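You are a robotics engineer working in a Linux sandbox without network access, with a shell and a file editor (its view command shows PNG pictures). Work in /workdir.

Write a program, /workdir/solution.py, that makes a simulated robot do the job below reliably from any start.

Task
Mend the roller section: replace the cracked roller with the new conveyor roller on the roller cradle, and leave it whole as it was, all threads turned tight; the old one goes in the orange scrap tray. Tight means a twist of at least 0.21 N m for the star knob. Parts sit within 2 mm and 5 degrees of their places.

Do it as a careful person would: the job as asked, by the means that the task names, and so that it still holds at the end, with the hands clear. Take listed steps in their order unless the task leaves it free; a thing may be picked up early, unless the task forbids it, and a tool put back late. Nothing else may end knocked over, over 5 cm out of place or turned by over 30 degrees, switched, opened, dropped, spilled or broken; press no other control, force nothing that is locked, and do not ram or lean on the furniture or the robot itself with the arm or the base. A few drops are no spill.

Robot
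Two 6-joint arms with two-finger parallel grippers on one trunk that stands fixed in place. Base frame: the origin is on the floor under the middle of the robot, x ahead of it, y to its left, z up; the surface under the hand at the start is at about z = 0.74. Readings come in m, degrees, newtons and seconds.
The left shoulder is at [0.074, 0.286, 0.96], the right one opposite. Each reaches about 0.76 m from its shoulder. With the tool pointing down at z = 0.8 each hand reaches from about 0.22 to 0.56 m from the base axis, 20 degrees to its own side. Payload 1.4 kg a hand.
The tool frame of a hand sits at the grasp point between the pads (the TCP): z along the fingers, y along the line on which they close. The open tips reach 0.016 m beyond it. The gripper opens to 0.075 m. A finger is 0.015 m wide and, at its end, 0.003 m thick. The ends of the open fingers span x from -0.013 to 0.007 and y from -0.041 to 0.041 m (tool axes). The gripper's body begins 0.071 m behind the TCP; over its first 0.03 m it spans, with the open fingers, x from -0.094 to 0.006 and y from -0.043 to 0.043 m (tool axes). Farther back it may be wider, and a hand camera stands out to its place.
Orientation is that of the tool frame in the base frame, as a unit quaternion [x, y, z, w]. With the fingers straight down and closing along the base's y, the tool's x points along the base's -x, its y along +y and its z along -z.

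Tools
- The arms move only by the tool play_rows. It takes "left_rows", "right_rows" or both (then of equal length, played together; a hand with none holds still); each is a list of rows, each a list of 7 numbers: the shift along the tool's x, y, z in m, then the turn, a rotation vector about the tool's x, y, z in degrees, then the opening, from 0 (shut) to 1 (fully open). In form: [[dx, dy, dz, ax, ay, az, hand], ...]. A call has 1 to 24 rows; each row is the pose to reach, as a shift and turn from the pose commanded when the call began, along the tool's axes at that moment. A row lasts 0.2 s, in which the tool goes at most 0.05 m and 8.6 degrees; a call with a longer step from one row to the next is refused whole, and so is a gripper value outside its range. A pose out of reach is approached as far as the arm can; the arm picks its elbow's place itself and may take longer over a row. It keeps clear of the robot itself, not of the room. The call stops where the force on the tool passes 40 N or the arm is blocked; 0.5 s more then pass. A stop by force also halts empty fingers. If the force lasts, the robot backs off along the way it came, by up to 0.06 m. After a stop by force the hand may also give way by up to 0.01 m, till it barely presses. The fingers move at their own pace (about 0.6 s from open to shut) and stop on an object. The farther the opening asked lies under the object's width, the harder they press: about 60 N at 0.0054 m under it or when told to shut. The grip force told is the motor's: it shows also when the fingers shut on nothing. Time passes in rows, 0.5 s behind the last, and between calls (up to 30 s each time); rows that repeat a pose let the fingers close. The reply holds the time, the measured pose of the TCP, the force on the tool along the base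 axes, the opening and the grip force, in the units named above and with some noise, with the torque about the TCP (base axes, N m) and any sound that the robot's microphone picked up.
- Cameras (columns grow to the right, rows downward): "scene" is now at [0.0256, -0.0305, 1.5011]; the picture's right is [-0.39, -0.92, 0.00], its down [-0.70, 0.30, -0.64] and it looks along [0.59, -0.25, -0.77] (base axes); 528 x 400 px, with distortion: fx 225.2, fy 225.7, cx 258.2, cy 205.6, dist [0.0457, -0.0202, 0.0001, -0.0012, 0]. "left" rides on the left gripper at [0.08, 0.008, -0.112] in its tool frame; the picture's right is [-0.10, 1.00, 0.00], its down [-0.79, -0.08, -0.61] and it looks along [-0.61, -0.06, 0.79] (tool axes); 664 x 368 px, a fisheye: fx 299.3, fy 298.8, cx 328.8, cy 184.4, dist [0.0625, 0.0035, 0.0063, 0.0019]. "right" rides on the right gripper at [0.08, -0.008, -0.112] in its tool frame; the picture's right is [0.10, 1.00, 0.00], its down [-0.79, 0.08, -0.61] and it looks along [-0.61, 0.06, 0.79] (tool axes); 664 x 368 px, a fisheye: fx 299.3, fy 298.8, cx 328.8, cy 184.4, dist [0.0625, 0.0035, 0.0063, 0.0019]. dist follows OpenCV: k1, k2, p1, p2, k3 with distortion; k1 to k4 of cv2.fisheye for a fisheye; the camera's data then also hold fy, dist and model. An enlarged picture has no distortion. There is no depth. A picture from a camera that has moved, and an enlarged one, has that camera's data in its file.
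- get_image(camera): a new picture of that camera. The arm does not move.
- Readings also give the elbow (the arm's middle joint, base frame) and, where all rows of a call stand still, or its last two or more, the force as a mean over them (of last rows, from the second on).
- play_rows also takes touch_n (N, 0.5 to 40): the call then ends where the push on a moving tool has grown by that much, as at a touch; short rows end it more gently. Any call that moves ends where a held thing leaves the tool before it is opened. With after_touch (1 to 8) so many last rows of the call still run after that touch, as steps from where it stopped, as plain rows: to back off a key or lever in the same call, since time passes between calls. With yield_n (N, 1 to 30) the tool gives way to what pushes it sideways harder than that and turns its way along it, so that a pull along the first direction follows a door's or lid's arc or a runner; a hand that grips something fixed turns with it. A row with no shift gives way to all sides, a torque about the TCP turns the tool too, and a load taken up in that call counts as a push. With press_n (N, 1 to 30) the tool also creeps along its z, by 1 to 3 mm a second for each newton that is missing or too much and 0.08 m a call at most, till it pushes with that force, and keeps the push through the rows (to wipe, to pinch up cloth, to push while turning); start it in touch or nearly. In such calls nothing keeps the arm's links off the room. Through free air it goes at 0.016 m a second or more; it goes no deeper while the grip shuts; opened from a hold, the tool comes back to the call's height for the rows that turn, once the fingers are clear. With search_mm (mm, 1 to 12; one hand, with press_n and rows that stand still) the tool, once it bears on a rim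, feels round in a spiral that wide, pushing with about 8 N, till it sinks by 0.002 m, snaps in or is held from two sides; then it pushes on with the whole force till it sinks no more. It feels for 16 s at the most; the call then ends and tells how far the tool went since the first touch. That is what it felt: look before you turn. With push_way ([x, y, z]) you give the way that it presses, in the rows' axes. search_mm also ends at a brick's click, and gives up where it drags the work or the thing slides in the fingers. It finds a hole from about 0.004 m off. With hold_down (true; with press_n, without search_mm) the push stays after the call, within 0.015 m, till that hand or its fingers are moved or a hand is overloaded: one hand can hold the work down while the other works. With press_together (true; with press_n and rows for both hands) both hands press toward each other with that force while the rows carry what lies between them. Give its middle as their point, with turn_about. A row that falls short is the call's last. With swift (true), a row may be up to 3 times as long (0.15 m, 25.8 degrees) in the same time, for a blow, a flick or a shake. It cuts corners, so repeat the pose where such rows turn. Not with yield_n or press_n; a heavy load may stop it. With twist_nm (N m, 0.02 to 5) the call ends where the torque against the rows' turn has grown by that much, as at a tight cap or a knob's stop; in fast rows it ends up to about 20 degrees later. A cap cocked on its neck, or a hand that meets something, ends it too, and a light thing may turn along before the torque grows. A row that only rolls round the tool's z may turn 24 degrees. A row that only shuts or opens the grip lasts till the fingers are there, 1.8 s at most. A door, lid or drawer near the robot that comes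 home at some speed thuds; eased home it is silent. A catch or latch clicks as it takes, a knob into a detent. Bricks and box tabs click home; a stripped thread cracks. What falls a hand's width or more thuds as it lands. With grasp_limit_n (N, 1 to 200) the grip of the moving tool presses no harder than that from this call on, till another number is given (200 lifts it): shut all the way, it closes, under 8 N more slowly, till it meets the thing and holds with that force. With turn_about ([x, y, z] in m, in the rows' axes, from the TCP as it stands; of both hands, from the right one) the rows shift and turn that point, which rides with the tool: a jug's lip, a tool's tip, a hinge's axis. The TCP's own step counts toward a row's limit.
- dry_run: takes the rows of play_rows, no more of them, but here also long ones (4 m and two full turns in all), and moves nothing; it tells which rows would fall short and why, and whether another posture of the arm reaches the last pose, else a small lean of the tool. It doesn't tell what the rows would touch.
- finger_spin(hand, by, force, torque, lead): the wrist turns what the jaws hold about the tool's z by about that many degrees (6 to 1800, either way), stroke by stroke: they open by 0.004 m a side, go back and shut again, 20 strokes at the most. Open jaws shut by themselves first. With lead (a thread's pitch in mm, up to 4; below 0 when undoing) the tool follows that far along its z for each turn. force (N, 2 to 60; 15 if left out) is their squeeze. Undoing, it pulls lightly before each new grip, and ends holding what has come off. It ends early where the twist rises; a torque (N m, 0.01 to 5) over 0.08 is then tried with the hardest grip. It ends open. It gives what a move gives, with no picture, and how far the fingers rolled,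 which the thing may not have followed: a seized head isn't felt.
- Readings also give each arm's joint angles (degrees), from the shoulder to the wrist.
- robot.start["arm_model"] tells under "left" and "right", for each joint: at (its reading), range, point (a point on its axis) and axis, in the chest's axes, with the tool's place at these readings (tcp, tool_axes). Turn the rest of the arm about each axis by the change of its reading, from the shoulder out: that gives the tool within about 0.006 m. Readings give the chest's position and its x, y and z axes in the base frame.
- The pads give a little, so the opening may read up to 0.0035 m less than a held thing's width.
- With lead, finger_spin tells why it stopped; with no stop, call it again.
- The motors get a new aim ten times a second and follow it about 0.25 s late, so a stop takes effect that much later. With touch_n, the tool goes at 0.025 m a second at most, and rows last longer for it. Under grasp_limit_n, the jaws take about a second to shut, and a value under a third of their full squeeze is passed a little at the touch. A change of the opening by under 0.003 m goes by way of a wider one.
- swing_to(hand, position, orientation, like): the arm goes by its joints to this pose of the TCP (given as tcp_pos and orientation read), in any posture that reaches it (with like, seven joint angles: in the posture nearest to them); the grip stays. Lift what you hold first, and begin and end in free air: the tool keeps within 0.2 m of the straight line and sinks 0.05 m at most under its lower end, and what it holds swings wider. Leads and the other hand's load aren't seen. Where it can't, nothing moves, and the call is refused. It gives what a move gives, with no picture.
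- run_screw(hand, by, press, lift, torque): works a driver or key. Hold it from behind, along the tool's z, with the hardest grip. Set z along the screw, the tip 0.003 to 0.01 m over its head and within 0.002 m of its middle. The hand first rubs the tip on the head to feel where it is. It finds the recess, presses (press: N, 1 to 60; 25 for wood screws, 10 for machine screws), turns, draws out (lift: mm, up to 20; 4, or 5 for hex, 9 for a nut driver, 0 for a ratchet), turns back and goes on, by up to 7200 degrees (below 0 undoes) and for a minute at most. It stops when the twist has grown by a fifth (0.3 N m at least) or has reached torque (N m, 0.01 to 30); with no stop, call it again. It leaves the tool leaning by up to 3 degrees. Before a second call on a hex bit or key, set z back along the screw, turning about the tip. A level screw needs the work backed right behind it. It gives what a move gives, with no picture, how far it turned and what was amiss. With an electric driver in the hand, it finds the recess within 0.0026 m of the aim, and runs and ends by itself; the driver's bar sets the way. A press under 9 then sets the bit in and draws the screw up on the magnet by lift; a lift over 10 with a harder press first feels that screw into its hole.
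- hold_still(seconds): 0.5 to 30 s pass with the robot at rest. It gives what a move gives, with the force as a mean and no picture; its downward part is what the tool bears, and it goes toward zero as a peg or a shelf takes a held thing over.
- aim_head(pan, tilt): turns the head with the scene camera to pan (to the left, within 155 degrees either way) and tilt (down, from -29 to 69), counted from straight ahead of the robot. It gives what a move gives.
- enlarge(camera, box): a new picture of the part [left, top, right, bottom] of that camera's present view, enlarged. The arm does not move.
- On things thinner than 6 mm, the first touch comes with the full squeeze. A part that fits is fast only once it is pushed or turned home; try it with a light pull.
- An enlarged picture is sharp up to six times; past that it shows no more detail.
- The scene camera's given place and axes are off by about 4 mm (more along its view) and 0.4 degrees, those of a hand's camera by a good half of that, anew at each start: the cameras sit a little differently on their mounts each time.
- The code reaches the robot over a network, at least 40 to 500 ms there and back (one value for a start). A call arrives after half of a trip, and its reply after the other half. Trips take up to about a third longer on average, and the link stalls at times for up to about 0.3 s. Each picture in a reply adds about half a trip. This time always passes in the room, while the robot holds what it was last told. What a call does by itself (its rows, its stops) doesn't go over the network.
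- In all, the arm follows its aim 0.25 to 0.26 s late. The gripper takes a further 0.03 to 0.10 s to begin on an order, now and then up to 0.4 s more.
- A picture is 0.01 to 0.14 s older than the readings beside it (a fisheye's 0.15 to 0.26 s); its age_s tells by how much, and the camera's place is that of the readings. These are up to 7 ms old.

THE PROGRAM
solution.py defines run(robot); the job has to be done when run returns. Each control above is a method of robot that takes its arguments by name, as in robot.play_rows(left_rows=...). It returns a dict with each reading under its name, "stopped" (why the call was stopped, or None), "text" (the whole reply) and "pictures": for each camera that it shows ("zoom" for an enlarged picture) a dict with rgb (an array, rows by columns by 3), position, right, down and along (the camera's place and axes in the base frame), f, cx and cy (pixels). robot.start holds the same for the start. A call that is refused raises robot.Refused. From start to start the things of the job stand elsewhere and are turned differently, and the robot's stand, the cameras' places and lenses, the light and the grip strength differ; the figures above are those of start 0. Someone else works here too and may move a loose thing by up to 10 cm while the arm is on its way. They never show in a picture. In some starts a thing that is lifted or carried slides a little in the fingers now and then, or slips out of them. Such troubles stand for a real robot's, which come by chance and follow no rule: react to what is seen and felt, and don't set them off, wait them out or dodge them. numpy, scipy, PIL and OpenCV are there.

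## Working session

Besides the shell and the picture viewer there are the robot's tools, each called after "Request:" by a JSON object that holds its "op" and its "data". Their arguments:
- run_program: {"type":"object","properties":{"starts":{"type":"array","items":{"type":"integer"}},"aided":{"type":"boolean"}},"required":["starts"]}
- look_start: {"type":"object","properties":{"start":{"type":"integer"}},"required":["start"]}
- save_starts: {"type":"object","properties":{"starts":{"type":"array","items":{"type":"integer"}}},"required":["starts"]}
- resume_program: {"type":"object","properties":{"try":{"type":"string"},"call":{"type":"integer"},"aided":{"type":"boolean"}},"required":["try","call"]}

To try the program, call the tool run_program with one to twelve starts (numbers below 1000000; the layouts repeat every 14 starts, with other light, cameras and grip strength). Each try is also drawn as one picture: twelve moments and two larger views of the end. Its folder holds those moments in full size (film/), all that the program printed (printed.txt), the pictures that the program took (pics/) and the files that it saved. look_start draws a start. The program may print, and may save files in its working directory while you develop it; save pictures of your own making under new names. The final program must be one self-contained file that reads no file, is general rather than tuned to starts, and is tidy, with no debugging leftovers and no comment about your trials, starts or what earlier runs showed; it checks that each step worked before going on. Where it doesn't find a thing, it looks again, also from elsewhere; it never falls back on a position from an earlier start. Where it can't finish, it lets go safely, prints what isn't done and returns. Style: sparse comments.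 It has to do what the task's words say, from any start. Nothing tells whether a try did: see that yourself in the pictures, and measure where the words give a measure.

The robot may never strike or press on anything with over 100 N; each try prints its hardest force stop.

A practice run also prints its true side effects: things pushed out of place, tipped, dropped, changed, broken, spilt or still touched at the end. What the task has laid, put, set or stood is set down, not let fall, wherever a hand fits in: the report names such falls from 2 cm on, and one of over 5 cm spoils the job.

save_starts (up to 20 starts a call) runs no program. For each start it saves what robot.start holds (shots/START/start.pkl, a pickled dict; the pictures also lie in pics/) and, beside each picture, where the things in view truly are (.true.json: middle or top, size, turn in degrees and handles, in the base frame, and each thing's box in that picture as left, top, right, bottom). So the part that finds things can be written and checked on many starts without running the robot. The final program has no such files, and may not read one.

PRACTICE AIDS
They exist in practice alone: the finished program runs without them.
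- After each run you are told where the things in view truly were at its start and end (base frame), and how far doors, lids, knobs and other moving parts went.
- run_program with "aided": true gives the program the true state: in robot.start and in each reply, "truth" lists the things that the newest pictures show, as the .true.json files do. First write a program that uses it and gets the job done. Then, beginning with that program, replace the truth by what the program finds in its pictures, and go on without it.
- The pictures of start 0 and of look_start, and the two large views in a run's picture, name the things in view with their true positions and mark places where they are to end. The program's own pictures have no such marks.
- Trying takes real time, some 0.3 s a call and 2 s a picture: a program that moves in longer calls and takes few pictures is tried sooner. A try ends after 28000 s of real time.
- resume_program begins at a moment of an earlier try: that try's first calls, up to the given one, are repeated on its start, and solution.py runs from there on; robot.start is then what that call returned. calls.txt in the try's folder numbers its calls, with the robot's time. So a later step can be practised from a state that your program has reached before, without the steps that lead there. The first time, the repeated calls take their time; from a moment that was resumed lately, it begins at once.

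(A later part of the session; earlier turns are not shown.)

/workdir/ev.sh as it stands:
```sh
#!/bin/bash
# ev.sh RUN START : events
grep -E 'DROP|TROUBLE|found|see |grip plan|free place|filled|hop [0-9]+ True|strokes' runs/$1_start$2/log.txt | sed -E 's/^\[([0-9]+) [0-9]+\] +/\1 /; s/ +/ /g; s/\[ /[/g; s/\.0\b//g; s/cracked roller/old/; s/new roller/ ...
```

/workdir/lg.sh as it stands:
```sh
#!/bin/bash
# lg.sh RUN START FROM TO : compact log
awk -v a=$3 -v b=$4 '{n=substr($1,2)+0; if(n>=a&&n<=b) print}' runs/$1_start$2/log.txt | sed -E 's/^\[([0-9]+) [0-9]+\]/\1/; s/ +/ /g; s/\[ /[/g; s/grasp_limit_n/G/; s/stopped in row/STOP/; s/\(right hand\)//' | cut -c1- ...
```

```bash
cd /workdir; ./lg.sh 027 6 103 118 135 | grep -v "fit#\|news" | head -24; echo; ./ev.sh 027 12 90 150 100 | head -22;  echo; ./ev.sh 027 11 90 999 100 | grep -A4 DROP
```

```text
103 r [-109.3 0.6 83.5] y119.7 p0.1 r-0.6 lag [-0.2 0.5 3.8 0.3 -0.4 -0.3] F [-0.1 -0.5 0.7] Mz -0.02 w 61.4/0 
104 see star knob [-106.8 -2.4 -33.0] y173.0 p0.0 r0.0 up 1.00
104 grip plan right star knob 47.49 [0] gap -2.86 slack 41.62
104 travel right [-106.8 -2.4 25.0] y0.0 p0.0 r0.0 merit mm -6.42
105 r [-106.8 -0.4 26.4] y0.2 p0.5 r-0.2 lag [0.3 1.3 1.8 -0.2 -0.5 0.1] F [-0.3 -0.9 0.4] Mz 0.01 w 61.4/0 
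106 see star knob [-107.8 0.2 -39.6] y172.8 p0.0 r0.0 up 1.00
107 r [-108.2 1.0 -2.5] y0.2 p0.1 r0.0 lag [0.3 1.1 4.1 0.1 -0.3 0.2] F [0.5 -0.5 1.7] Mz -0.01 w 45.2/0 
108 r [-108.0 0.5 -2.7] y0.1 p0.0 r0.0 lag [-0.3 0.4 3.9 0.0 -0.0 0.1] F [-1.0 0.1 2.7] Mz -0.02 w 45.2/0 
109 r [-108.0 0.5 -2.8] y0.1 p0.0 r0.0 lag [-0.2 0.3 3.8 0.0 -0.0 0.1] F [-1.6 0.2 3.4] Mz -0.02 w 45.3/0 
110 r [-107.7 0.5 -3.0] y0.1 p0.0 r0.0 lag [0.1 0.3 3.6 0.0 -0.0 0.1] F [-1.1 0.5 2.8] Mz -0.02 w 45.0/0 
111 r [-107.9 0.5 -5.3] y0.1 p-0.2 r0.0 lag [-0.3 0.2 26.1 0.0 0.2 0.1] F [-4.7 -1.3 13.9] Mz -0.06 w 45.0/0 
112 r [-108.4 0.4 -6.9] y0.1 p-0.3 r0.0 lag [-0.8 0.2 24.5 0.0 0.3 0.1] F [-7.0 -1.1 19.3] Mz -0.11 w 45.0/0 
113 r [-108.9 0.6 -8.3] y-0.0 p-0.6 r0.0 lag [-1.3 0.4 23.1 0.0 0.6 -0.0] F [-7.3 -1.3 24.3] Mz -0.11 w 45.0/0 
114 r [-109.3 0.3 -9.4] y-0.0 p-0.7 r-0.1 lag [-1.7 0.1 22.0 -0.1 0.7 -0.0] F [-8.2 -2.6 28.4] Mz -0.10 w 45.0/0 
115 r [-118.6 -0.6 -6.1] y-0.1 p-2.9 r-0.3 lag [-10.6 -0.5 20.5 -0.2 2.7 -0.0] F [0.6 0.2 0.1] Mz 0.01 w 32.2/0 G=30 STOP 1 : the force
115 TROUBLE the right arm STOP 1 : the force on the tool passed its limit at 40 N (the readings are from after the stop); the commanded
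116 r [-114.9 1.1 -7.3] y0.1 p-2.0 r0.1 lag [3.8 1.6 -1.0 0.4 -0.9 0.2] F [-0.5 0.6 1.4] Mz 0.02 w 47.3/0 
117 r [-112.6 1.6 23.3] y0.1 p-1.6 r0.2 lag [2.6 0.6 -9.2 0.1 -0.5 -0.0] F [-0.4 0.0 -0.8] Mz -0.01 w 47.3/0 
117 travel right [-204.4 -232.8 171.5] y-20.1 p0.0 r0.0 merit mm -0.00
118 r [-204.6 -234.0 164.1] y-20.1 p0.8 r0.1 lag [0.2 -1.2 -7.1 -0.2 -0.8 0.1] F [0.4 -0.3 0.5] Mz 0.01 w 47.3/0 

102 DROP knob [-99.1 0.7 54.3] y-150.3 p-0.1 r-0.2
104 TROUBLE the knob slipped out of the fingers
114 found knob [-133.1 62.9 -31.2] y138.8 p-0.6 r-0.3 up -1.00 True 1.44
114 grip plan right knob 0.00 [60 43 0 -5.6] gap 15.32 slack 29.59
115 grip plan right knob 0.00 [60 43 0 -5.6] gap 15.32 slack 29.59
118 see knob [-122.4 71.9 -48.9] y146.7 p-0.1 r-3.1 up -1.00
118 grip plan right knob 2.83 [30 43 0 -5.6] gap 4.90 slack 22.59
120 see knob [-129.2 63.2 -40.5] y135.1 p0.7 r0.2 up -1.00
120 grip plan right knob 0.49 [60 43 0 -5.6] gap 10.82 slack 30.07
122 TROUBLE the knob is not where it was
132 found knob [-130.4 62.1 -36.6] y138.6 p0.1 r-1 up -1.00 True 1.44
132 grip plan right knob 0.17 [60 43 0 -5.6] gap 12.52 slack 29.93
133 grip plan right knob 0.17 [60 43 0 -5.6] gap 12.52 slack 29.93
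136 see knob [-126.7 63.1 -41.7] y145.4 p0.1 r-0.9 up -1.00
136 grip plan right knob 1.06 [60 43 0 -5.6] gap 8.81 slack 30.61
138 TROUBLE the knob is not where it was
148 found knob [-133.4 63.2 -30.1] y138.6 p-0.7 r-0.2 up -1.00 True 1.44
148 grip plan right knob 0.00 [60 43 0 -5.6] gap 15.69 slack 29.67
149 grip plan right knob 0.00 [60 43 0 -5.6] gap 15.69 slack 29.67

237 DROP new [29.4 -290.3 107.9] y-44.2 p-4 r-1.3
239 TROUBLE the new slipped out of the fingers
249 found rail [-136.9 -0.6 -40.2] y89.8 p-0.1 r0 up 1.00 False 1.49
250 found knob [-199.2 -31 -42.1] y-136.4 p0 r0 up 1.00 False 1.48
250 grip plan right new 2.16 [0 25 0 -36 0] gap 10.30 slack 64.42
--
311 DROP rail [-123.5 -3.8 55.7] y89.8 p-0.4 r0.5
313 TROUBLE the rail slipped out of the fingers
322 found rail [-122 -0.2 -40.3] y90.2 p-0.1 r0 up 1.00 False 1.50
323 found knob [-201 -30 -37.6] y-136.4 p0 r0 up 1.00 False 1.37
323 grip plan right rail 1.49 [0 0 0 0 0] gap 7.69 slack 46.52
--
380 DROP knob [-205.9 -33.3 16.7] y-136.8 p0.9 r-0.3
382 TROUBLE the knob slipped out of the fingers
391 found knob [-204.6 -31.6 -37.3] y-136.8 p0 r0 up 1.00 False 1.40
391 grip plan right knob 0.00 [0] gap 20.70 slack 49.64
392 grip plan right knob 0.00 [0] gap 20.70 slack 49.64
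```

```bash
cd /workdir; ls; wc -l src/*.py; cat build.py; cat src/a_geom.py src/b_vision.py
```

```text
K.npy
build.py
comp.pkl
ed.py
ev.sh
finds.pkl
fits.pkl
held.pkl
kin.py
last.sh
lg.sh
mont.py
pics
replay.py
res1.pkl
runs
shots
show.py
solution.py
src
src_017
src_023
src_026
st.sh
start0
t1.py
t10.py
t11.py
t12.py
t13.py
t14.py
t15.py
t16.py
t17.py
t18.py
t19.py
t2.py
t20.py
t21.py
t22.py
t23.py
t24.py
t25.py
t26.py
t27.py
t28.py
t29.py
t3.py
t30.py
t4.py
t5.py
t6.py
t7.py
t8.py
t9.py
tools.py
truth.py
v0.py
vis.py
  102 src/a_geom.py
  129 src/arm0.py
  249 src/b_vision.py
  139 src/c_parts.py
  303 src/d_arm.py
   56 src/dev.py
  197 src/e_bench.py
  295 src/f_handling.py
  392 src/g_job.py
   23 src/x0.py
   15 src/x1.py
   56 src/x2.py
   24 src/x3.py
   35 src/x4.py
   22 src/x5.py
    6 src/x6.py
    5 src/x7.py
   18 src/x8.py
   17 src/x9.py
 2083 total
import sys,re
final='final' in sys.argv
extra=[a for a in sys.argv[1:] if a!='final']
import glob,os
parts=sorted(glob.glob('/workdir/src/[a-g]_*.py'))
out=[]
for p in parts:
    out.append(open(p).read().strip('\n'))
    if 'a_geom' in p and not final: out.append(open('/workdir/src/dev.py').read())
for e in extra: out.append(open(f'/workdir/src/{e}.py').read())
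s='\n\n\n'.join(out)+'\n'
if final: s=''.join(l for l in s.splitlines(True) if not l.rstrip().endswith('#dev'))
open('/workdir/solution.py','w').write(s)
compile(s,'solution.py','exec'); print(len(s.splitlines()),'lines')
"""Replace the cracked roller of the roller section.

The near star knob and guide rail come off, the cracked roller is tilted out from under
the far rail, the new one goes in the same way, and rail and knob go back on.

All places are given in the section's frame: origin in the middle, level with the top of
its walls, x across and away from the robot, y along it. The arms' readings are corrected
by matching edge models of the parts to the hand cameras' pictures.
"""
import cv2
import numpy as np
from scipy.spatial.transform import Rotation

inv, norm = np.linalg.inv, np.linalg.norm
X, Y, Z = np.eye(3)
DEG = np.pi / 180

BENCH_HEIGHT = 0.74
TABLE = -0.05
RAIL_X = 0.06
RAIL_HALF = np.array([0.15, 0.009, 0.01])
PIN_Y = 0.1016
SLOTS = (np.arange(6) - 2.5) * 0.0508
AXLE_Z = -0.0055
ROLLER_R = 0.0125
KNOB_Z = 0.03
OPEN = 0.075
PITCH = 25
LEANS = (-35, 43)
TIP_OVER = 56
LOOK, HOVER = 0.11, 0.05
GOOD_FIT = 1.05
SHOULDERS = np.array([(0.074, 0.286, 0.96), (0.074, -0.286, 0.96)])
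ROBOT_BOXES = [((0, 0, 0.7), (0.18, 0.45, 0.19)), *[(at, (0.07, 0.07, 0.1)) for at in SHOULDERS]]
CLOSE_UP = [182, 68, 482, 368]


class Trouble(Exception):
    """A step did not work."""


# Geometry

def rot(v):
    return Rotation.from_rotvec(v).as_matrix()


def rotvec(R):
    return Rotation.from_matrix(R).as_rotvec()


def frame(p=(0, 0, 0), R=np.eye(3)):
    T = np.eye(4)
    T[:3, :3], T[:3, 3] = R, p
    return T


def turn(axis, degrees):
    return frame(R=rot(axis * degrees * DEG))


def lying(x, y, z, yaw):
    return frame((x, y, z)) @ turn(Z, yaw)


def heading(T):
    return np.arctan2(T[1, 0], T[0, 0]) / DEG


def apply(T, points):
    return np.asarray(points) @ T[:3, :3].T + T[:3, 3]


def unit(v):
    return v / (norm(v, axis=-1, keepdims=True) + 1e-15)


def diff(A, B):
    return np.r_[A[:3, 3] - B[:3, 3], rotvec(A[:3, :3] @ B[:3, :3].T)]


def nudge(T, d):
    return frame(T[:3, 3] + d[:3], rot(d[3:]) @ T[:3, :3])


def corners(middle, half, n=2):
    grid = np.stack(np.meshgrid(*[np.linspace(-1, 1, n)] * 3), -1).reshape(-1, 3)
    return np.asarray(middle) + grid * half


def level(T, long=True):
    """T with its y axis level, and its x axis too unless the thing is long."""
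    x = unit(T[:3, 0] * [1, 1, long])
    y = unit(np.cross(Z, x))
    return frame(T[:3, 3], np.c_[x, y, np.cross(x, y)])


def down(yaw=0, tilt=0, roll=0):
    """Fingers down; tilt leans them along the heading, roll about it."""
    return turn(Z, yaw) @ turn(X, roll) @ turn(Y, 180 - tilt)


# Pictures

class View:
    def __init__(self, picture):
        self.focal = np.array([picture["f"], picture.get("fy", picture["f"])])
        self.centre = np.array([picture["cx"], picture["cy"]])
        self.lens, self.dist = picture.get("model"), picture.get("dist")
        self.number = picture.get("number")  #dev
        axes = np.array([picture["right"], picture["down"], picture["along"]]).T
        self.given = self.pose = frame(picture["position"], rot(rotvec(axes)))
        image = cv2.GaussianBlur(picture["rgb"].astype(np.float32), (0, 0), 0.7)
        logs = np.log(image[::4, ::4].reshape(-1, 3) + 4)
        self.image = image / np.exp(np.median(logs - logs.mean(1, keepdims=True), 0))
        self.mask = np.ones(image.shape[:2], np.uint8)

    def pixels(self, points):
        """Picture places of points in the camera's frame."""
        k = self.dist
        if self.lens == "fisheye":
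            r = norm(points[..., :2], axis=-1) + 1e-12
            a = np.arctan2(r, points[..., 2])
            u = points[..., :2] * (a * np.polyval([*k[3::-1], 1], a * a) / r)[..., None]
        else:
            u = points[..., :2] / np.maximum(points[..., 2:], 1e-3)
            if self.lens:
                x, y = u[..., 0], u[..., 1]
                r2 = np.minimum(x * x + y * y, 3)
                g = np.polyval([k[4], k[1], k[0], 1], r2)
                u = np.stack([x * g + 2 * k[2] * x * y + k[3] * (r2 + 2 * x * x),
                              y * g + 2 * k[3] * x * y + k[2] * (r2 + 2 * y * y)], -1)
        return np.clip(u * self.focal + self.centre, -5000, 5000)

    def project(self, points):
        return self.pixels(apply(inv(self.pose), points))

    def sample(self, u):
        u = u.astype(np.float32)
        return cv2.remap(self.image, u[..., 0], u[..., 1], cv2.INTER_LINEAR,
                         borderMode=cv2.BORDER_REPLICATE)

    def sees(self, u):
        ok = ((u > 3) & (u < np.array(self.mask.shape[::-1]) - 4)).all(-1)
        i = np.rint(u[ok]).astype(int)
        ok[ok] = self.mask[i[:, 1], i[:, 0]] > 0
        return ok

    def hide(self, points, margin=3):
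        hull = cv2.convexHull(np.rint(self.project(points)).astype(np.int32))
        cv2.fillConvexPoly(self.mask, hull, 0)
        cv2.polylines(self.mask, [hull], True, 0, 2 * margin)

    def without(self, *solids):
        other = object.__new__(View)
        other.__dict__ = dict(self.__dict__, mask=self.mask.copy())
        for points in solids:
            other.hide(points)
        return other


# Edge models: rows of point, direction, outward side, and the colour that falls off outward

BRIGHT = np.ones(3) / 3
DARK = -BRIGHT
BLUE = np.array([-1.3, -0.5, 1.6])
TAN = np.array([1.0, 0.6, -1.5])
ORANGE = np.array([0.8, -0.2, -0.6])


def edges(points, along, outward, colour):
    return np.hstack([np.broadcast_to(a, points.shape) for a in (points, along, outward, colour)])


def line(a, b, outward, colour, gap=0.004):
    a, b = np.asarray(a, float), np.asarray(b, float)
    n = int(np.ceil(norm(b - a) / gap))
    return edges(a + np.outer((np.arange(n) + 0.5) / n, b - a), unit(b - a), outward, colour)


def circle(n):
    a = np.arange(n) * 2 * np.pi / n
    return np.c_[np.cos(a), np.sin(a), 0 * a]


def hole(middle, radius):
    ring = circle(12)
    return edges(middle + radius * ring, np.cross(Z, ring), ring, DARK)


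def outline(points, eye, colour, gap=0.003):
    """The silhouette of a convex solid."""
    middle = points.mean(0)
    rays = unit(points - eye)
    ahead = unit(rays.mean(0))
    side = unit(np.cross(ahead, np.eye(3)[abs(ahead).argmin()]))
    flat = rays @ np.c_[side, np.cross(ahead, side)] / np.maximum(rays @ ahead, 0.02)[:, None]
    a = points[cv2.convexHull(1e3 * flat.astype(np.float32), returnPoints=False)[:, 0]]
    span = np.roll(a, -1, 0) - a
    outward = unit(np.cross(span, a - eye))
    outward *= np.sign(((a - middle) * outward).sum(1))[:, None]
    around = np.r_[0, np.cumsum(norm(np.cross(span, unit(a + span / 2 - eye)), axis=1))]
    part, i = np.modf(np.interp(np.arange(gap / 2, around[-1], gap), around, np.arange(len(a) + 1)))
    i = i.astype(int)
    return edges(a[i] + span[i] * part[:, None], unit(span[i]), outward[i], colour)


def unhidden(model, eye, boxes):
    points = model[:, :3]
    ray = np.where(abs(eye - points) < 1e-9, 1e-9, eye - points)
    seen = np.ones(len(points), bool)
    for middle, half in boxes:
        t = [(np.add(middle, s * np.asarray(half)) - points) / ray for s in (-1, 1)]
        enter, leave = np.minimum(*t).max(1), np.maximum(*t).min(1)
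        seen &= (leave < np.maximum(enter, 0)) | (enter > 1)
    return model[seen]


def visible(view, M, model):
    """Points, picture places, picture normals and colours of a model at M in the camera."""
    rows = model(inv(M)[:3, 3])
    points = apply(M, rows[:, :3])
    u = view.pixels(points)
    along, outward = (view.pixels(points + 1e-4 * rows[:, i:i + 3] @ M[:3, :3].T) - u for i in (3, 6))
    normals = unit(along)[:, ::-1] * [-1, 1]
    normals *= np.where((normals * outward).sum(1) < 0, -1, 1)[:, None]
    ok = view.sees(u) & (points[:, 2] > 0.02)
    return points[ok], u[ok], normals[ok], rows[ok, 9:]


def nearest_edges(view, u, normals, colours, reach):
    t = np.arange(-reach - 1.5, reach + 1.6, 0.5)
    across = u[:, None] + normals[:, None] * t[:, None]
    along = (normals[:, ::-1] * [-1, 1])[:, None]
    profile = sum(view.sample(across + k * along) for k in (-1, 0, 1)) / 3
    level = (profile * colours[:, None]).sum(-1) / (profile.mean((1, 2)) + 25)[:, None]
    fall = level[:, :-2] - level[:, 2:]
    mid, t = fall[:, 1:-1], t[2:-2]
    merit = np.minimum(mid, 0.15) * np.exp(-0.5 * (t / reach) ** 2) + 1e-3 * mid
    merit *= (mid >= fall[:, :-2]) & (mid > fall[:, 2:])
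    best = merit.argmax(1)
    a, b, c = (fall[np.arange(len(u)), best + k] for k in range(3))
    weight = np.clip((b - 0.015) / 0.05, 0, 1) * (merit.max(1) > 0)
    return (t[best] + 0.25 * (a - c) / np.minimum(a - 2 * b + c, -1e-6)) * (weight > 0), weight


class Match:
    """Fits models, which share the pose M in the camera, to their views.

    spread is the prior covariance of a shift and turn along the model's own axes.
    """

    def __init__(self, pairs, M, spread, reach=8):
        prior, x = inv(spread), np.zeros(6)
        self.M, self.share, self.count = M, 0.0, 0
        for reach in np.geomspace(reach, 1.5, 7):
            found = [self.measure(view, model, reach) for view, model in pairs]
            J, gap, weight = (np.concatenate(a) for a in zip(*found))
            if len(gap) < 8:
                return
            step = np.zeros(6)
            for i in range(6):
                scale = max(0.5, 0.6 * reach * 0.7 ** i)
                w = weight / (1 + ((gap - J @ step) / scale) ** 2) ** 2
                self.cov = inv(J.T @ (J * w[:, None]) + prior)
                step = self.cov @ (J.T @ (w * gap) - prior @ x)
            x = x + step
            self.M = M @ nudge(np.eye(4), x)
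        good = (abs(gap - J @ step) < 0.8) & (weight > 0.3)
        self.share, self.count, self.change = good.mean(), good.sum(), x

    def measure(self, view, model, reach):
        points, u, normals, colours = visible(view, self.M, model)
        if not len(u):
            return np.zeros((0, 6)), np.zeros(0), np.zeros(0)
        shift = np.stack([((view.pixels(points + 1e-5 * axis) - u) * normals).sum(1) / 1e-5
                          for axis in self.M[:3, :3].T], 1)
        J = np.c_[shift, np.cross(apply(inv(self.M), points), shift)]
        return J, *nearest_edges(view, u, normals, colours, reach)


def spread(shift_mm, turn_deg):
    return np.diag(np.r_[np.ones(3) / 1000 * shift_mm, np.ones(3) * DEG * turn_deg] ** 2)


def best_shift(view, poses, model, span, step=3):
    """The pose, of those given, and the shift in the picture that suit the model best."""
    smooth = cv2.GaussianBlur(view.image, (0, 0), 0.7 * step)
    smooth = np.log(smooth + 25)
    slopes = [cv2.Sobel(smooth, -1, *d) / 8 for d in ((1, 0), (0, 1))]
    steps = np.arange(-(span // step), span // step + 1) * step
    shifts = np.stack(np.meshgrid(steps, steps), -1).reshape(-1, 2)
    best = (-np.inf, poses[0], np.zeros(2))
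    for M in poses:
        _, u, normals, colours = visible(view, M, model)
        if len(u) < 8:
            continue
        keep = slice(None, None, 1 + len(u) // 400)
        at = np.rint(u[keep, None] + shifts).astype(int).clip(0, np.array(view.mask.shape[::-1]) - 1)
        at = at[..., 1], at[..., 0]
        rise = sum((slope[at] * colours[keep, None]).sum(-1) * normals[keep, None, i]
                   for i, slope in enumerate(slopes))
        score = (np.tanh(-12 * step * rise) * view.mask[at]).mean(0)
        if score.max() > best[0]:
            best = (score.max(), M, shifts[score.argmax()])
    return best[1], best[2] / view.focal


class Plan:
    """A view redrawn from above for things at height z."""

    def __init__(self, view, z, low, high, cell):
        self.cell = cell
        x, y = np.meshgrid(np.arange(low[0], high[0], cell), np.arange(low[1], high[1], cell))
        self.points = np.stack([x, y, np.full_like(x, z)], -1)
        u = view.project(self.points)
        self.seen = view.sees(u)
        logs = np.log(view.sample(u) + 4)
        self.logs = logs - (np.median(logs[self.seen], 0) if self.seen.any() else 0)
        self.light = self.logs.mean(-1)

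    def mean(self, values, kernel):
        seen = self.seen.astype(np.float32)
        total, part = (cv2.filter2D(a, -1, kernel / kernel.sum(), borderType=cv2.BORDER_CONSTANT)
                       for a in (values.astype(np.float32) * seen, seen))
        return total / np.maximum(part, 0.05), part

    def axes(self, radius, yaw):
        n = int(radius / self.cell) + 1
        x, y = np.meshgrid(*[np.arange(-n, n + 1) * self.cell] * 2)
        c, s = np.cos(yaw * DEG), np.sin(yaw * DEG)
        return abs(c * x + s * y), abs(c * y - s * x)

    def bar(self, values, half, yaw, gap, rim=0.014):
        """How much a rectangle of that half size stands out from its surroundings."""
        a, b = self.axes(norm(half + gap + rim), yaw)
        inside, part = self.mean(values, 1.0 * ((a < half[0]) & (b < half[1])))
        outside = np.maximum(a - half[0], b - half[1])
        around = self.mean(values, 1.0 * ((outside > gap) & (outside < gap + rim)))[0]
        return (inside - around) * np.clip(part / 0.6, 0, 1) * (0.8 + 0.2 * part)

    def peaks(self, score, yaws, count=3, apart=0.04):
        maps = np.array([score(yaw) for yaw in yaws])
        best, found = maps.max(0), []
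        for _ in range(count):
            i = np.unravel_index(best.argmax(), best.shape)
            found.append((best[i], lying(*self.points[i], yaws[maps[:, i[0], i[1]].argmax()])))
            best[norm(self.points - self.points[i], axis=-1) < apart] = -1
        return found
```

```bash
cd /workdir; cat src/c_parts.py src/d_arm.py
```

```text
# The parts; rollers and rails lie along their own x

ROLLER_BODY = np.vstack([circle(32)[:, [2, 0, 1]] * r + X * x * s
                         for x, r in ((0.048, 0.0123), (0.05, 0.0103)) for s in (-1, 1)])
FINGER = np.array([[6.6, 19.0, -40.4], [6.3, 7.43, -12.07], [6.0, 2.69, 16.13], [5.25, 0.1, 15.5],
                   [-4.97, 0.05, 15.38], [-18.0, 0.09, 1.05], [-51.1, 2.4, -35.2]]) / 1000

# Boxes as (middle, half size); of each pair, the near one comes first
WALLS = [((s * RAIL_X, 0, -0.025), (0.009, 0.152, 0.0245)) for s in (-1, 1)]
RAILS = [((s * RAIL_X, 0, 0.01), (0.009, 0.15, 0.0105)) for s in (-1, 1)]
KNOBS = [((s * RAIL_X, 0, 0.032), (0.017, 0.017, 0.013)) for s in (-1, 1)]
BODIES = [((0, y, AXLE_Z), (0.0505, 0.011, 0.012)) for y in SLOTS]
STUD = ((-RAIL_X, 0, 0.016), (0.005, 0.005, 0.017))
FLANGE = ((0, 0, -0.046), (0.092, 0.153, 0.004))
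WHOLE = [((0, 0, -0.015), (0.07, 0.153, 0.035)), *KNOBS]


def box_distance(points, boxes):
    return min((abs(points - middle) - half).max(1).min() for middle, half in boxes)


def roller_edges(colour):
    return lambda eye: outline(ROLLER_BODY, eye, colour, 0.002)


def rail_edges(eye):
    holes = [hole([x, 0, 0.01 * np.sign(eye[2])], r) for x, r in ((-PIN_Y, 0.0034), (0, 0.0045), (PIN_Y, 0.0034))
             if abs(eye[2]) > 0.4 * abs(eye[1]) + 0.01]
    return np.vstack([outline(corners(0, RAIL_HALF - 0.00015), eye, BRIGHT), *holes])


def knob_edges(eye):
    rim = circle(60) * (0.0147 + 0.001 * np.cos(np.arange(60) * np.pi / 5))[:, None]
    if abs(unit(eye)[2]) < 0.5:
        hub = 0.009 * circle(24) - Z * 0.01
        return outline(np.vstack([rim + Z * 0.009, rim - Z * 0.0045, hub]), eye, DARK, 0.0015)
    along = unit(np.roll(rim, -1, 0) - np.roll(rim, 1, 0))
    outward = np.cross(along, Z)
    lower = ((eye - rim) * outward).sum(1) * eye[2] > 0
    rim = rim + np.outer(np.where(lower, -0.0045, 0.009), Z)
    steady = abs((unit(eye - rim) * outward).sum(1)) > 0.08
    return np.vstack([edges(rim, along, outward, DARK)[steady], hole(Z * 0.01 * np.sign(eye[2]), 0.004)])


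def tray_edges(eye):
    rim = 0.008 * circle(16) + np.sign(circle(16) + 1e-9) * [0.077, 0.047, 0]
    return outline(np.vstack([rim + Z * 0.0175, rim - Z * 0.0175]), eye, ORANGE)


class Part:
    """A loose thing; gap is how far the fingertips stay above its underside.

    fitted: it is in its place. fallen: it may lie anywhere, in any attitude.
    """

    def __init__(self, name, half, model, colour, gap=0.002):
        self.name, self.half, self.edges, self.colour, self.gap = name, np.array(half), model, colour, gap
        self.width, self.long, self.bar = 2 * half[1], half[0] > 1.2 * half[1], half[0] > 10 * half[1]
        self.pose = self.home = None
        self.fitted = self.fallen = False

    def solid(self, T, n=2):
        return apply(T, corners(0, self.half, n))

    def seen_at(self, T):
        """Takes a new pose, without swapping the ends of the part."""
        swapped = self.pose is not None and T[:3, 0] @ self.pose[:3, 0] < 0
        self.pose = T @ turn(Z, 180 * swapped)
        if T[2, 2] > 0.99 and T[2, 3] < TABLE + self.half[2] + 0.012:
            self.fallen &= box_distance(self.solid(T, 5), WHOLE) < 0.025

    def stance(self):
        """The frame in which grips on it are given."""
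        return level(self.pose) if self.long else frame(self.pose[:3, 3])

    def at_home(self):
        """Whether it is on the stud, or a roller in its slots."""
        if self.home is None:
            return False
        off = inv(self.home) @ self.pose
        in_line = abs(off[0, 0]) > 0.985 or self.home[0, 3] == -RAIL_X
        return norm(off[:2, 3]) < 0.011 and abs(off[2, 3] - 0.006) < 0.018 and off[2, 2] > 0.97 and in_line

    def distance(self, points):
        return box_distance(apply(inv(self.pose), points), [(0, self.half)])


def finger_edges(opening):
    rows = []
    for s in (-1, 1):
        points = FINGER * [1, s, 1] + Y * s * opening / 2
        for a, b, outward in zip(points, points[1:], (s * Y, s * Y, X + Z, -s * Y, -s * Y, -s * Y)):
            rows.append(line(a + 0.12 * (b - a), b - 0.12 * (b - a), outward, DARK, norm(b - a) / 10))
    return lambda eye: np.vstack(rows)


def gripper_solids(opening):
    """Points of the convex pieces of the gripper: fingertips, finger roots, body."""
    def piece(levels, s):
        return np.array([[x, s * (opening / 2 + y), z]
                         for z in np.linspace(*levels, 5)
                         for x in np.linspace(0.0065, 0.9 * z - 0.0195, 5)
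                         for y in (0, np.interp(z, [-0.07, -0.012, 0.016], [0.033, 0.0075, 0.003]))])
    fingers = [piece(levels, s) for levels in ((0.016, -0.012), (-0.012, -0.07)) for s in (-1, 1)]
    return fingers + [corners((-0.04, 0, -0.086), (0.054, max(0.05, opening / 2 + 0.035), 0.016), 6)]


def hand_points(opening):
    wrist = corners((-0.044, 0, -0.17), (0.05, 0.05, 0.07), 4)
    camera = corners((0.055, 0, -0.125), (0.045, 0.025, 0.025), 3)
    return np.vstack([*gripper_solids(opening), wrist, camera])


def slot_pose(index):
    return frame((0, SLOTS[index], AXLE_Z))


def rail_seat(side):
    return lying(side * RAIL_X, 0, RAIL_HALF[2], 90)


def section_edges(rollers, near_rail):
    """rollers: the colour of each roller that is in its place, by slot."""
    sides, rails, knobs = ((-1, 1), RAILS, KNOBS) if near_rail else ((1,), RAILS[1:], [STUD, KNOBS[1]])

    def placed(T, model, eye):
        rows = model(apply(inv(T), eye))
        return np.hstack([apply(T, rows[:, :3]), rows[:, 3:6] @ T[:3, :3].T,
                          rows[:, 6:9] @ T[:3, :3].T, rows[:, 9:]])

    def model(eye):
        rows = [unhidden(placed(rail_seat(s), rail_edges, eye), eye, knobs + BODIES) for s in sides]
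        rows += [unhidden(placed(slot_pose(i), roller_edges(colour), eye), eye,
                          knobs + WALLS + rails + BODIES[:i] + BODIES[i + 1:])
                 for i, colour in rollers.items()]
        return np.vstack(rows)
    return model


# The arms

class Chain:
    """The kinematics of one arm."""
    JOINTS = [0, 1, 3, 4, 5, 6]

    def __init__(self, start, side):
        model = start["arm_model"][side]
        chest = frame(start["chest position"], rot(rotvec(np.array(start["chest axes"]).T)))
        self.zero = np.radians(model["at"])[self.JOINTS]
        self.low, self.high = np.radians(model["range"])[self.JOINTS].T
        self.points = apply(chest, model["point"])[self.JOINTS]
        self.axes = unit(np.array(model["axis"]) @ chest[:3, :3].T)[self.JOINTS]
        self.tool = chest @ frame(model["tcp"], rot(rotvec(np.array(model["tool_axes"]).T)))

    def forward(self, q):
        R, t, points, axes = np.eye(3), np.zeros(3), [], []
        for point, axis, Q in zip(self.points, self.axes, rot(self.axes * (q - self.zero)[:, None])):
            points.append(R @ point + t)
            axes.append(R @ axis)
            t, R = t + R @ (point - Q @ point), R @ Q
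        T = frame(t, R) @ self.tool
        return T, np.c_[np.cross(axes, T[:3, 3] - points), axes].T

    def solve(self, T, q):
        """Joint angles near q for the pose T, and by how much they miss it."""
        weight = np.repeat([1, 0.2], 3)
        for _ in range(40):
            F, J = self.forward(q)
            miss, J = diff(T, F) * weight, J * weight[:, None]
            if norm(miss) < 1e-5:
                break
            step = np.linalg.solve(J.T @ J + 2e-5 * np.eye(6), J.T @ miss)
            q = np.clip(q + step * min(1, 0.4 / abs(step).max()), self.low, self.high)
        return q, norm(miss)

    def slack(self, q):
        """Degrees left to the nearest limit; a straight elbow is given more room."""
        return min(*(q - self.low), *(self.high - q), q[2] - 20 * DEG) / DEG


class Hand:
    """An arm with its gripper and camera.

    A Kalman filter keeps the errors of the readings: an offset for each joint, the error
    of the section's place, and a second offset for each joint that fades as it moves.
    """
    WANDER = np.r_[np.zeros(12), np.radians([0.15, 0.15, 0.2, 0.25, 0.25, 0.25])] ** 2

    def __init__(self, robot, side):
        self.robot, self.side = robot, side
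        self.sign = 1 if side == "left" else -1
        self.chain = Chain(robot.start, side)
        self.section = np.eye(4)
        self.errors = np.zeros(18)
        self.cov = np.diag(np.r_[np.radians([1, 2, 2, 3, 2, 3]), [0.006] * 3, 0.003, 0.003, 0.01,
                                 np.zeros(6)] ** 2 + self.WANDER)
        self.width = OPEN
        self.part = self.seat = None
        self.touching = self.awake = self.parked = False
        self.note(robot.start)
        self.command, self.rest = self.read, self.q
        self.mount = self.given_mount = inv(self.read) @ View(robot.start["pictures"][side]).given

    def note(self, reply):
        def reading(name):
            return np.array(reply[f"{self.side}_{name}"])
        self.read = frame(reading("tcp_pos"), Rotation.from_quat(reading("orientation")).as_matrix())
        self.q = self.chain.solve(self.read, np.radians(reading("joint angles"))[Chain.JOINTS])[0]
        self.force, self.moment = reading("ft_force"), reading("moment")
        self.opening = float(reading("opening"))

    def corrected(self, q, change=0):
        errors = self.errors + change
        tool = self.chain.forward(q + errors[:6] + errors[12:])[0]
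        return inv(nudge(self.section, errors[6:12])) @ tool

    @property
    def pose(self):
        return self.corrected(self.q)

    @property
    def held(self):
        return self.pose @ self.seat

    def holding(self, position, yaw):
        """The tool's pose in which the held part lies level at position, with that heading.

        For a knob, the heading is the tool's. A part that is not upright in the fingers is
        turned as far toward upright as the bench allows.
        """
        if self.part.long:
            return lying(*position, yaw) @ turn(X, (TIP_OVER - 90) * round(self.seat[1, 2])) @ inv(self.seat)
        lean = np.arctan2(-self.seat[0, 2], -self.seat[2, 2]) / DEG
        tool = down(yaw, np.clip(lean, *LEANS))
        return frame(position - apply(tool, self.seat[:3, 3])) @ tool

    def joints(self, pose, near=None):
        """The joint readings at which the tool truly has this pose, or None."""
        offsets = self.errors[:6] + self.errors[12:]
        goal = nudge(self.section, self.errors[6:12]) @ pose
        q, miss = self.chain.solve(goal, self.rest if near is None else near + offsets)
        return q - offsets if miss < 1e-3 else None

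    def slack(self, pose):
        q = self.joints(pose)
        return -1 if q is None else self.chain.slack(q)

    def play(self, aims, **options):
        """Plays poses in the terms of the readings; tells why it stopped, if it did."""
        dev_drop(self, aims)  #dev
        base = self.command
        for i in range(0, len(aims), 24):
            steps = [inv(base) @ T for T in aims[i:i + 24]]
            rows = [[*T[:3, 3], *rotvec(T[:3, :3]) / DEG, self.width / OPEN] for T in steps]
            before = self.q
            reply = self.robot.play_rows(**{f"{self.side}_rows": np.array(rows).tolist()}, **options)
            self.note(reply)
            fade = np.r_[np.ones(12), np.exp(-abs(self.q - before) / 0.1 - 0.02)]
            self.errors = self.errors * fade
            self.cov = self.cov * np.outer(fade, fade) + np.diag((1 - fade ** 2) * self.WANDER)
            self.command, base = self.command @ steps[-1], base @ steps[-1]
            short = "out of reach" in reply["text"]
            pull = 1 if short or reply["stopped"] else 0 if self.touching else 0.2
            self.command = nudge(self.command, pull * diff(self.read, self.command))
            dev_play(self, reply, base, options)  #dev
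            if self.part and self.opening < self.part.width - 0.006:
                part, self.part = self.part, None
                part.pose, part.fallen = level(self.pose @ self.seat, False), True
                raise Trouble(f"the {part.name} slipped out of the fingers")
            if reply["stopped"]:
                if "touch_n" in options or "twist_nm" in options:
                    return reply["stopped"]
                raise Trouble(f"the {self.side} arm {reply['stopped']}")
            if short and norm(diff(aims[-1], self.read)[:3]) > 0.03:
                raise Trouble(f"the {self.side} arm fell short of its goal")

    def follow(self, poses, **options):
        q, aims = self.q, []
        for pose in poses:
            q = self.joints(pose, q)
            if q is None or self.chain.slack(q) < 0.5:
                raise Trouble(f"the {self.side} arm cannot reach {pose[:3, 3].round(2)}")
            aims.append(self.chain.forward(q)[0])
        return self.play(aims, **options)

    def commanded(self):
        return self.pose @ inv(self.read) @ self.command

    def move(self, goal, step=0.02, turn_step=6, **options):
        start = self.commanded()
        d = diff(goal, start)
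        n = int(max(norm(d[:3]) / step, norm(d[3:]) / DEG / turn_step)) + 1
        poses = [nudge(start, d * i / n) for i in range(1, n + 1)] + [goal]
        return self.follow(poses, **options)

    def shift(self, by, **options):
        return self.move(frame(by) @ self.commanded(), **options)

    def settle(self, goal, within=0.001):
        """Works off the lag of the joints by the readings; only in free air."""
        for _ in range(3):
            if self.off(goal) < within:
                return
            self.command = nudge(self.command, 0.3 * diff(self.read, self.command))
            self.move(goal)

    def creep(self, start, way, arrived, step=0.0025):
        """Edges on from start, working off the lag across the way; False where it stalls."""
        self.touching, stalls = True, 0
        for i in range(1, 20):
            before = self.pose[:3, 3] @ way
            self.follow([frame(way * step * i) @ start] * 2)
            if arrived():
                return True
            stalls = stalls + 1 if i * step > 0.006 and self.pose[:3, 3] @ way < before + 0.3 * step else 0
            if stalls == 2:
                break
            lag, along = diff(self.read, self.command), self.section[:3, :3] @ way
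            lag[:3] -= along * (lag[:3] @ along)
            self.command = nudge(self.command, 0.5 * lag)
        return False

    def off(self, goal):
        d = diff(goal, self.pose)
        return max(norm(d[:3]), 0.08 * norm(d[3:]))

    def route(self, *goals):
        """The joint angles of a way through the goals, or None."""
        stops = [self.chain.solve(self.command, self.q)[0]] + [self.joints(goal) for goal in goals]
        if any(q is None for q in stops):
            return None
        way = []
        for a, b in zip(stops, stops[1:]):
            coarse = [self.chain.forward(q)[0] for q in np.linspace(a, b, 13)]
            d = np.array([diff(A, B) for A, B in zip(coarse, coarse[1:])])
            n = 12 * max(norm(d[:, :3], axis=1).max() / 0.035, norm(d[:, 3:], axis=1).max() / DEG / 7.5)
            way += list(np.linspace(a, b, int(n) + 2)[1:])
        return way + way[-1:]

    def drive(self, way):
        if way is None:
            raise Trouble(f"the {self.side} arm has no way to its goal")
        self.play([self.chain.forward(q)[0] for q in way])

    def open(self, width):
        self.part, self.width = None, width
        self.play([self.command])
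        self.touching = False

    def shut(self, force):
        self.width, self.touching = 0, True
        self.play([self.command], grasp_limit_n=force)

    def grasp(self, part, pose, force):
        self.shut(force)
        if abs(self.opening - part.width) > 0.005:
            self.open(part.width + 0.015)
            part.fallen = True
            raise Trouble(f"the {self.side} hand missed the {part.name}")
        T = inv(self.pose) @ pose
        z = unit(T[:3, 2] * [1, 0, 1])
        y = Y if part.long else unit(np.cross(z, T[:3, 0]))
        on_its_side = part.bar and self.opening > part.width + 0.0003
        self.part = part
        self.seat = frame(T[:3, 3] * [1, 0, 1], np.c_[np.cross(y, z), y, z]) @ turn(X, -90 * on_its_side)

    def picture(self, box=None):
        if box:
            view = View(self.robot.enlarge(camera=self.side, box=box)["pictures"]["zoom"])
        else:
            view = View(self.robot.get_image(camera=self.side)["pictures"][self.side])
        self.read = view.given @ inv(self.given_mount)
        self.q = self.chain.solve(self.read, self.q)[0]
        view.pose = self.pose @ self.mount
        return view

    def look(self, box=None):
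        view = self.picture(box)
        for points in gripper_solids(self.opening):
            view.hide(apply(self.pose, points))
        return view

    def calibrate(self):
        """Finds how the camera sits relative to the fingers."""
        pairs = []
        for width in (OPEN, 0.03):
            self.open(width)
            pairs.append((self.picture(CLOSE_UP), finger_edges(self.opening)))
        M = inv(self.given_mount)
        _, shift = best_shift(pairs[0][0], [M], pairs[0][1], 30, 2)
        match = Match(pairs, frame((*shift * M[2, 3], 0)) @ M, spread(4, 0.15))
        dev_log("calibrate", self.side, match.share, (inv(match.M) - self.given_mount)[:3, 3] * 1000)  #dev
        if match.share > 0.55:
            self.mount = inv(match.M)
        return match.share > 0.55

    def sight(self, view, model):
        """Corrects the readings by a view of the section; tells whether that worked."""
        pose = self.pose
        J = np.array([diff(self.corrected(self.q, 1e-5 * e), pose) for e in np.eye(18)]).T / 1e-5
        expected = J @ self.cov @ J.T
        doubt = np.sqrt(np.trace(expected[3:, 3:])) / DEG
        turns = np.arange(-6, 7, 3) if doubt > 1.5 else [0]
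        M, shift = best_shift(view, [turn(Z, a) @ inv(view.pose) for a in turns], model,
                              48 if doubt > 1.5 else 15)
        M = frame(R=rot([-shift[1], shift[0], 0])) @ M
        match = Match([(view, model)], M, spread(15, 4), 10 if doubt > 1.5 else 6)
        dev_fit("sight", view, match, model)  #dev
        if match.share < 0.5 or match.count < 90:
            return False
        seen = inv(match.M) @ inv(self.mount)
        lever = np.eye(6)
        lever[:3, 3:] = np.cross(np.eye(3), seen[:3, 3]).T
        noise = lever @ match.cov @ lever.T + spread(0.1, 0.06)
        news, total = diff(seen, pose), expected + noise
        dev_log("  news", news * MM_DEG, "chi2 %.0f" % (news @ inv(total) @ news))  #dev
        if news @ inv(total) @ news > 60 and (match.share < 0.65 or match.count < 150):
            return False
        gain = self.cov @ J.T @ inv(total)
        self.errors, self.cov = self.errors + gain @ news, self.cov - gain @ J @ self.cov
        view.pose = self.pose @ self.mount
        return True

    def inspect(self, view):
        """Measures how the held part sits in the fingers, where the view shows that."""
        part, camera = self.part, inv(self.mount)
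        axes = np.kron(np.eye(2), self.seat[:3, :3].T)
        give = axes @ spread([3, 0.4, 3], [0.5, 4, 0.5 if part.long else 10]) @ axes.T
        match = Match([(view, part.edges)], camera @ self.seat, give, 6)
        if match.share < 0.85:
            poses = [camera @ nudge(self.seat, np.r_[0.003 * x, 0, 0.003 * z, Y * a * DEG]) @ turn(Z, b)
                     for x in range(-5, 6) for z in range(-3, 4) for a in range(-21, 22, 7)
                     for b in ((0,) if part.long else (0, 30))]
            other = Match([(view, part.edges)], best_shift(view, poses, part.edges, 0)[0], give, 6)
            if other.share > max(0.7, match.share + 0.1) and other.count > 1.1 * match.count:
                match = other
        dev_fit("inspect " + part.name, view, match, part.edges)  #dev
        if match.share > 0.5:
            change = diff(self.mount @ match.M, self.seat)
            dev_log("  slid", change * MM_DEG)  #dev
            within_noise = norm(change[:3]) < 0.0025 and norm(change[3:]) < 2 * DEG
            self.seat = nudge(self.seat, change * (0.4 if within_noise else 1))
```

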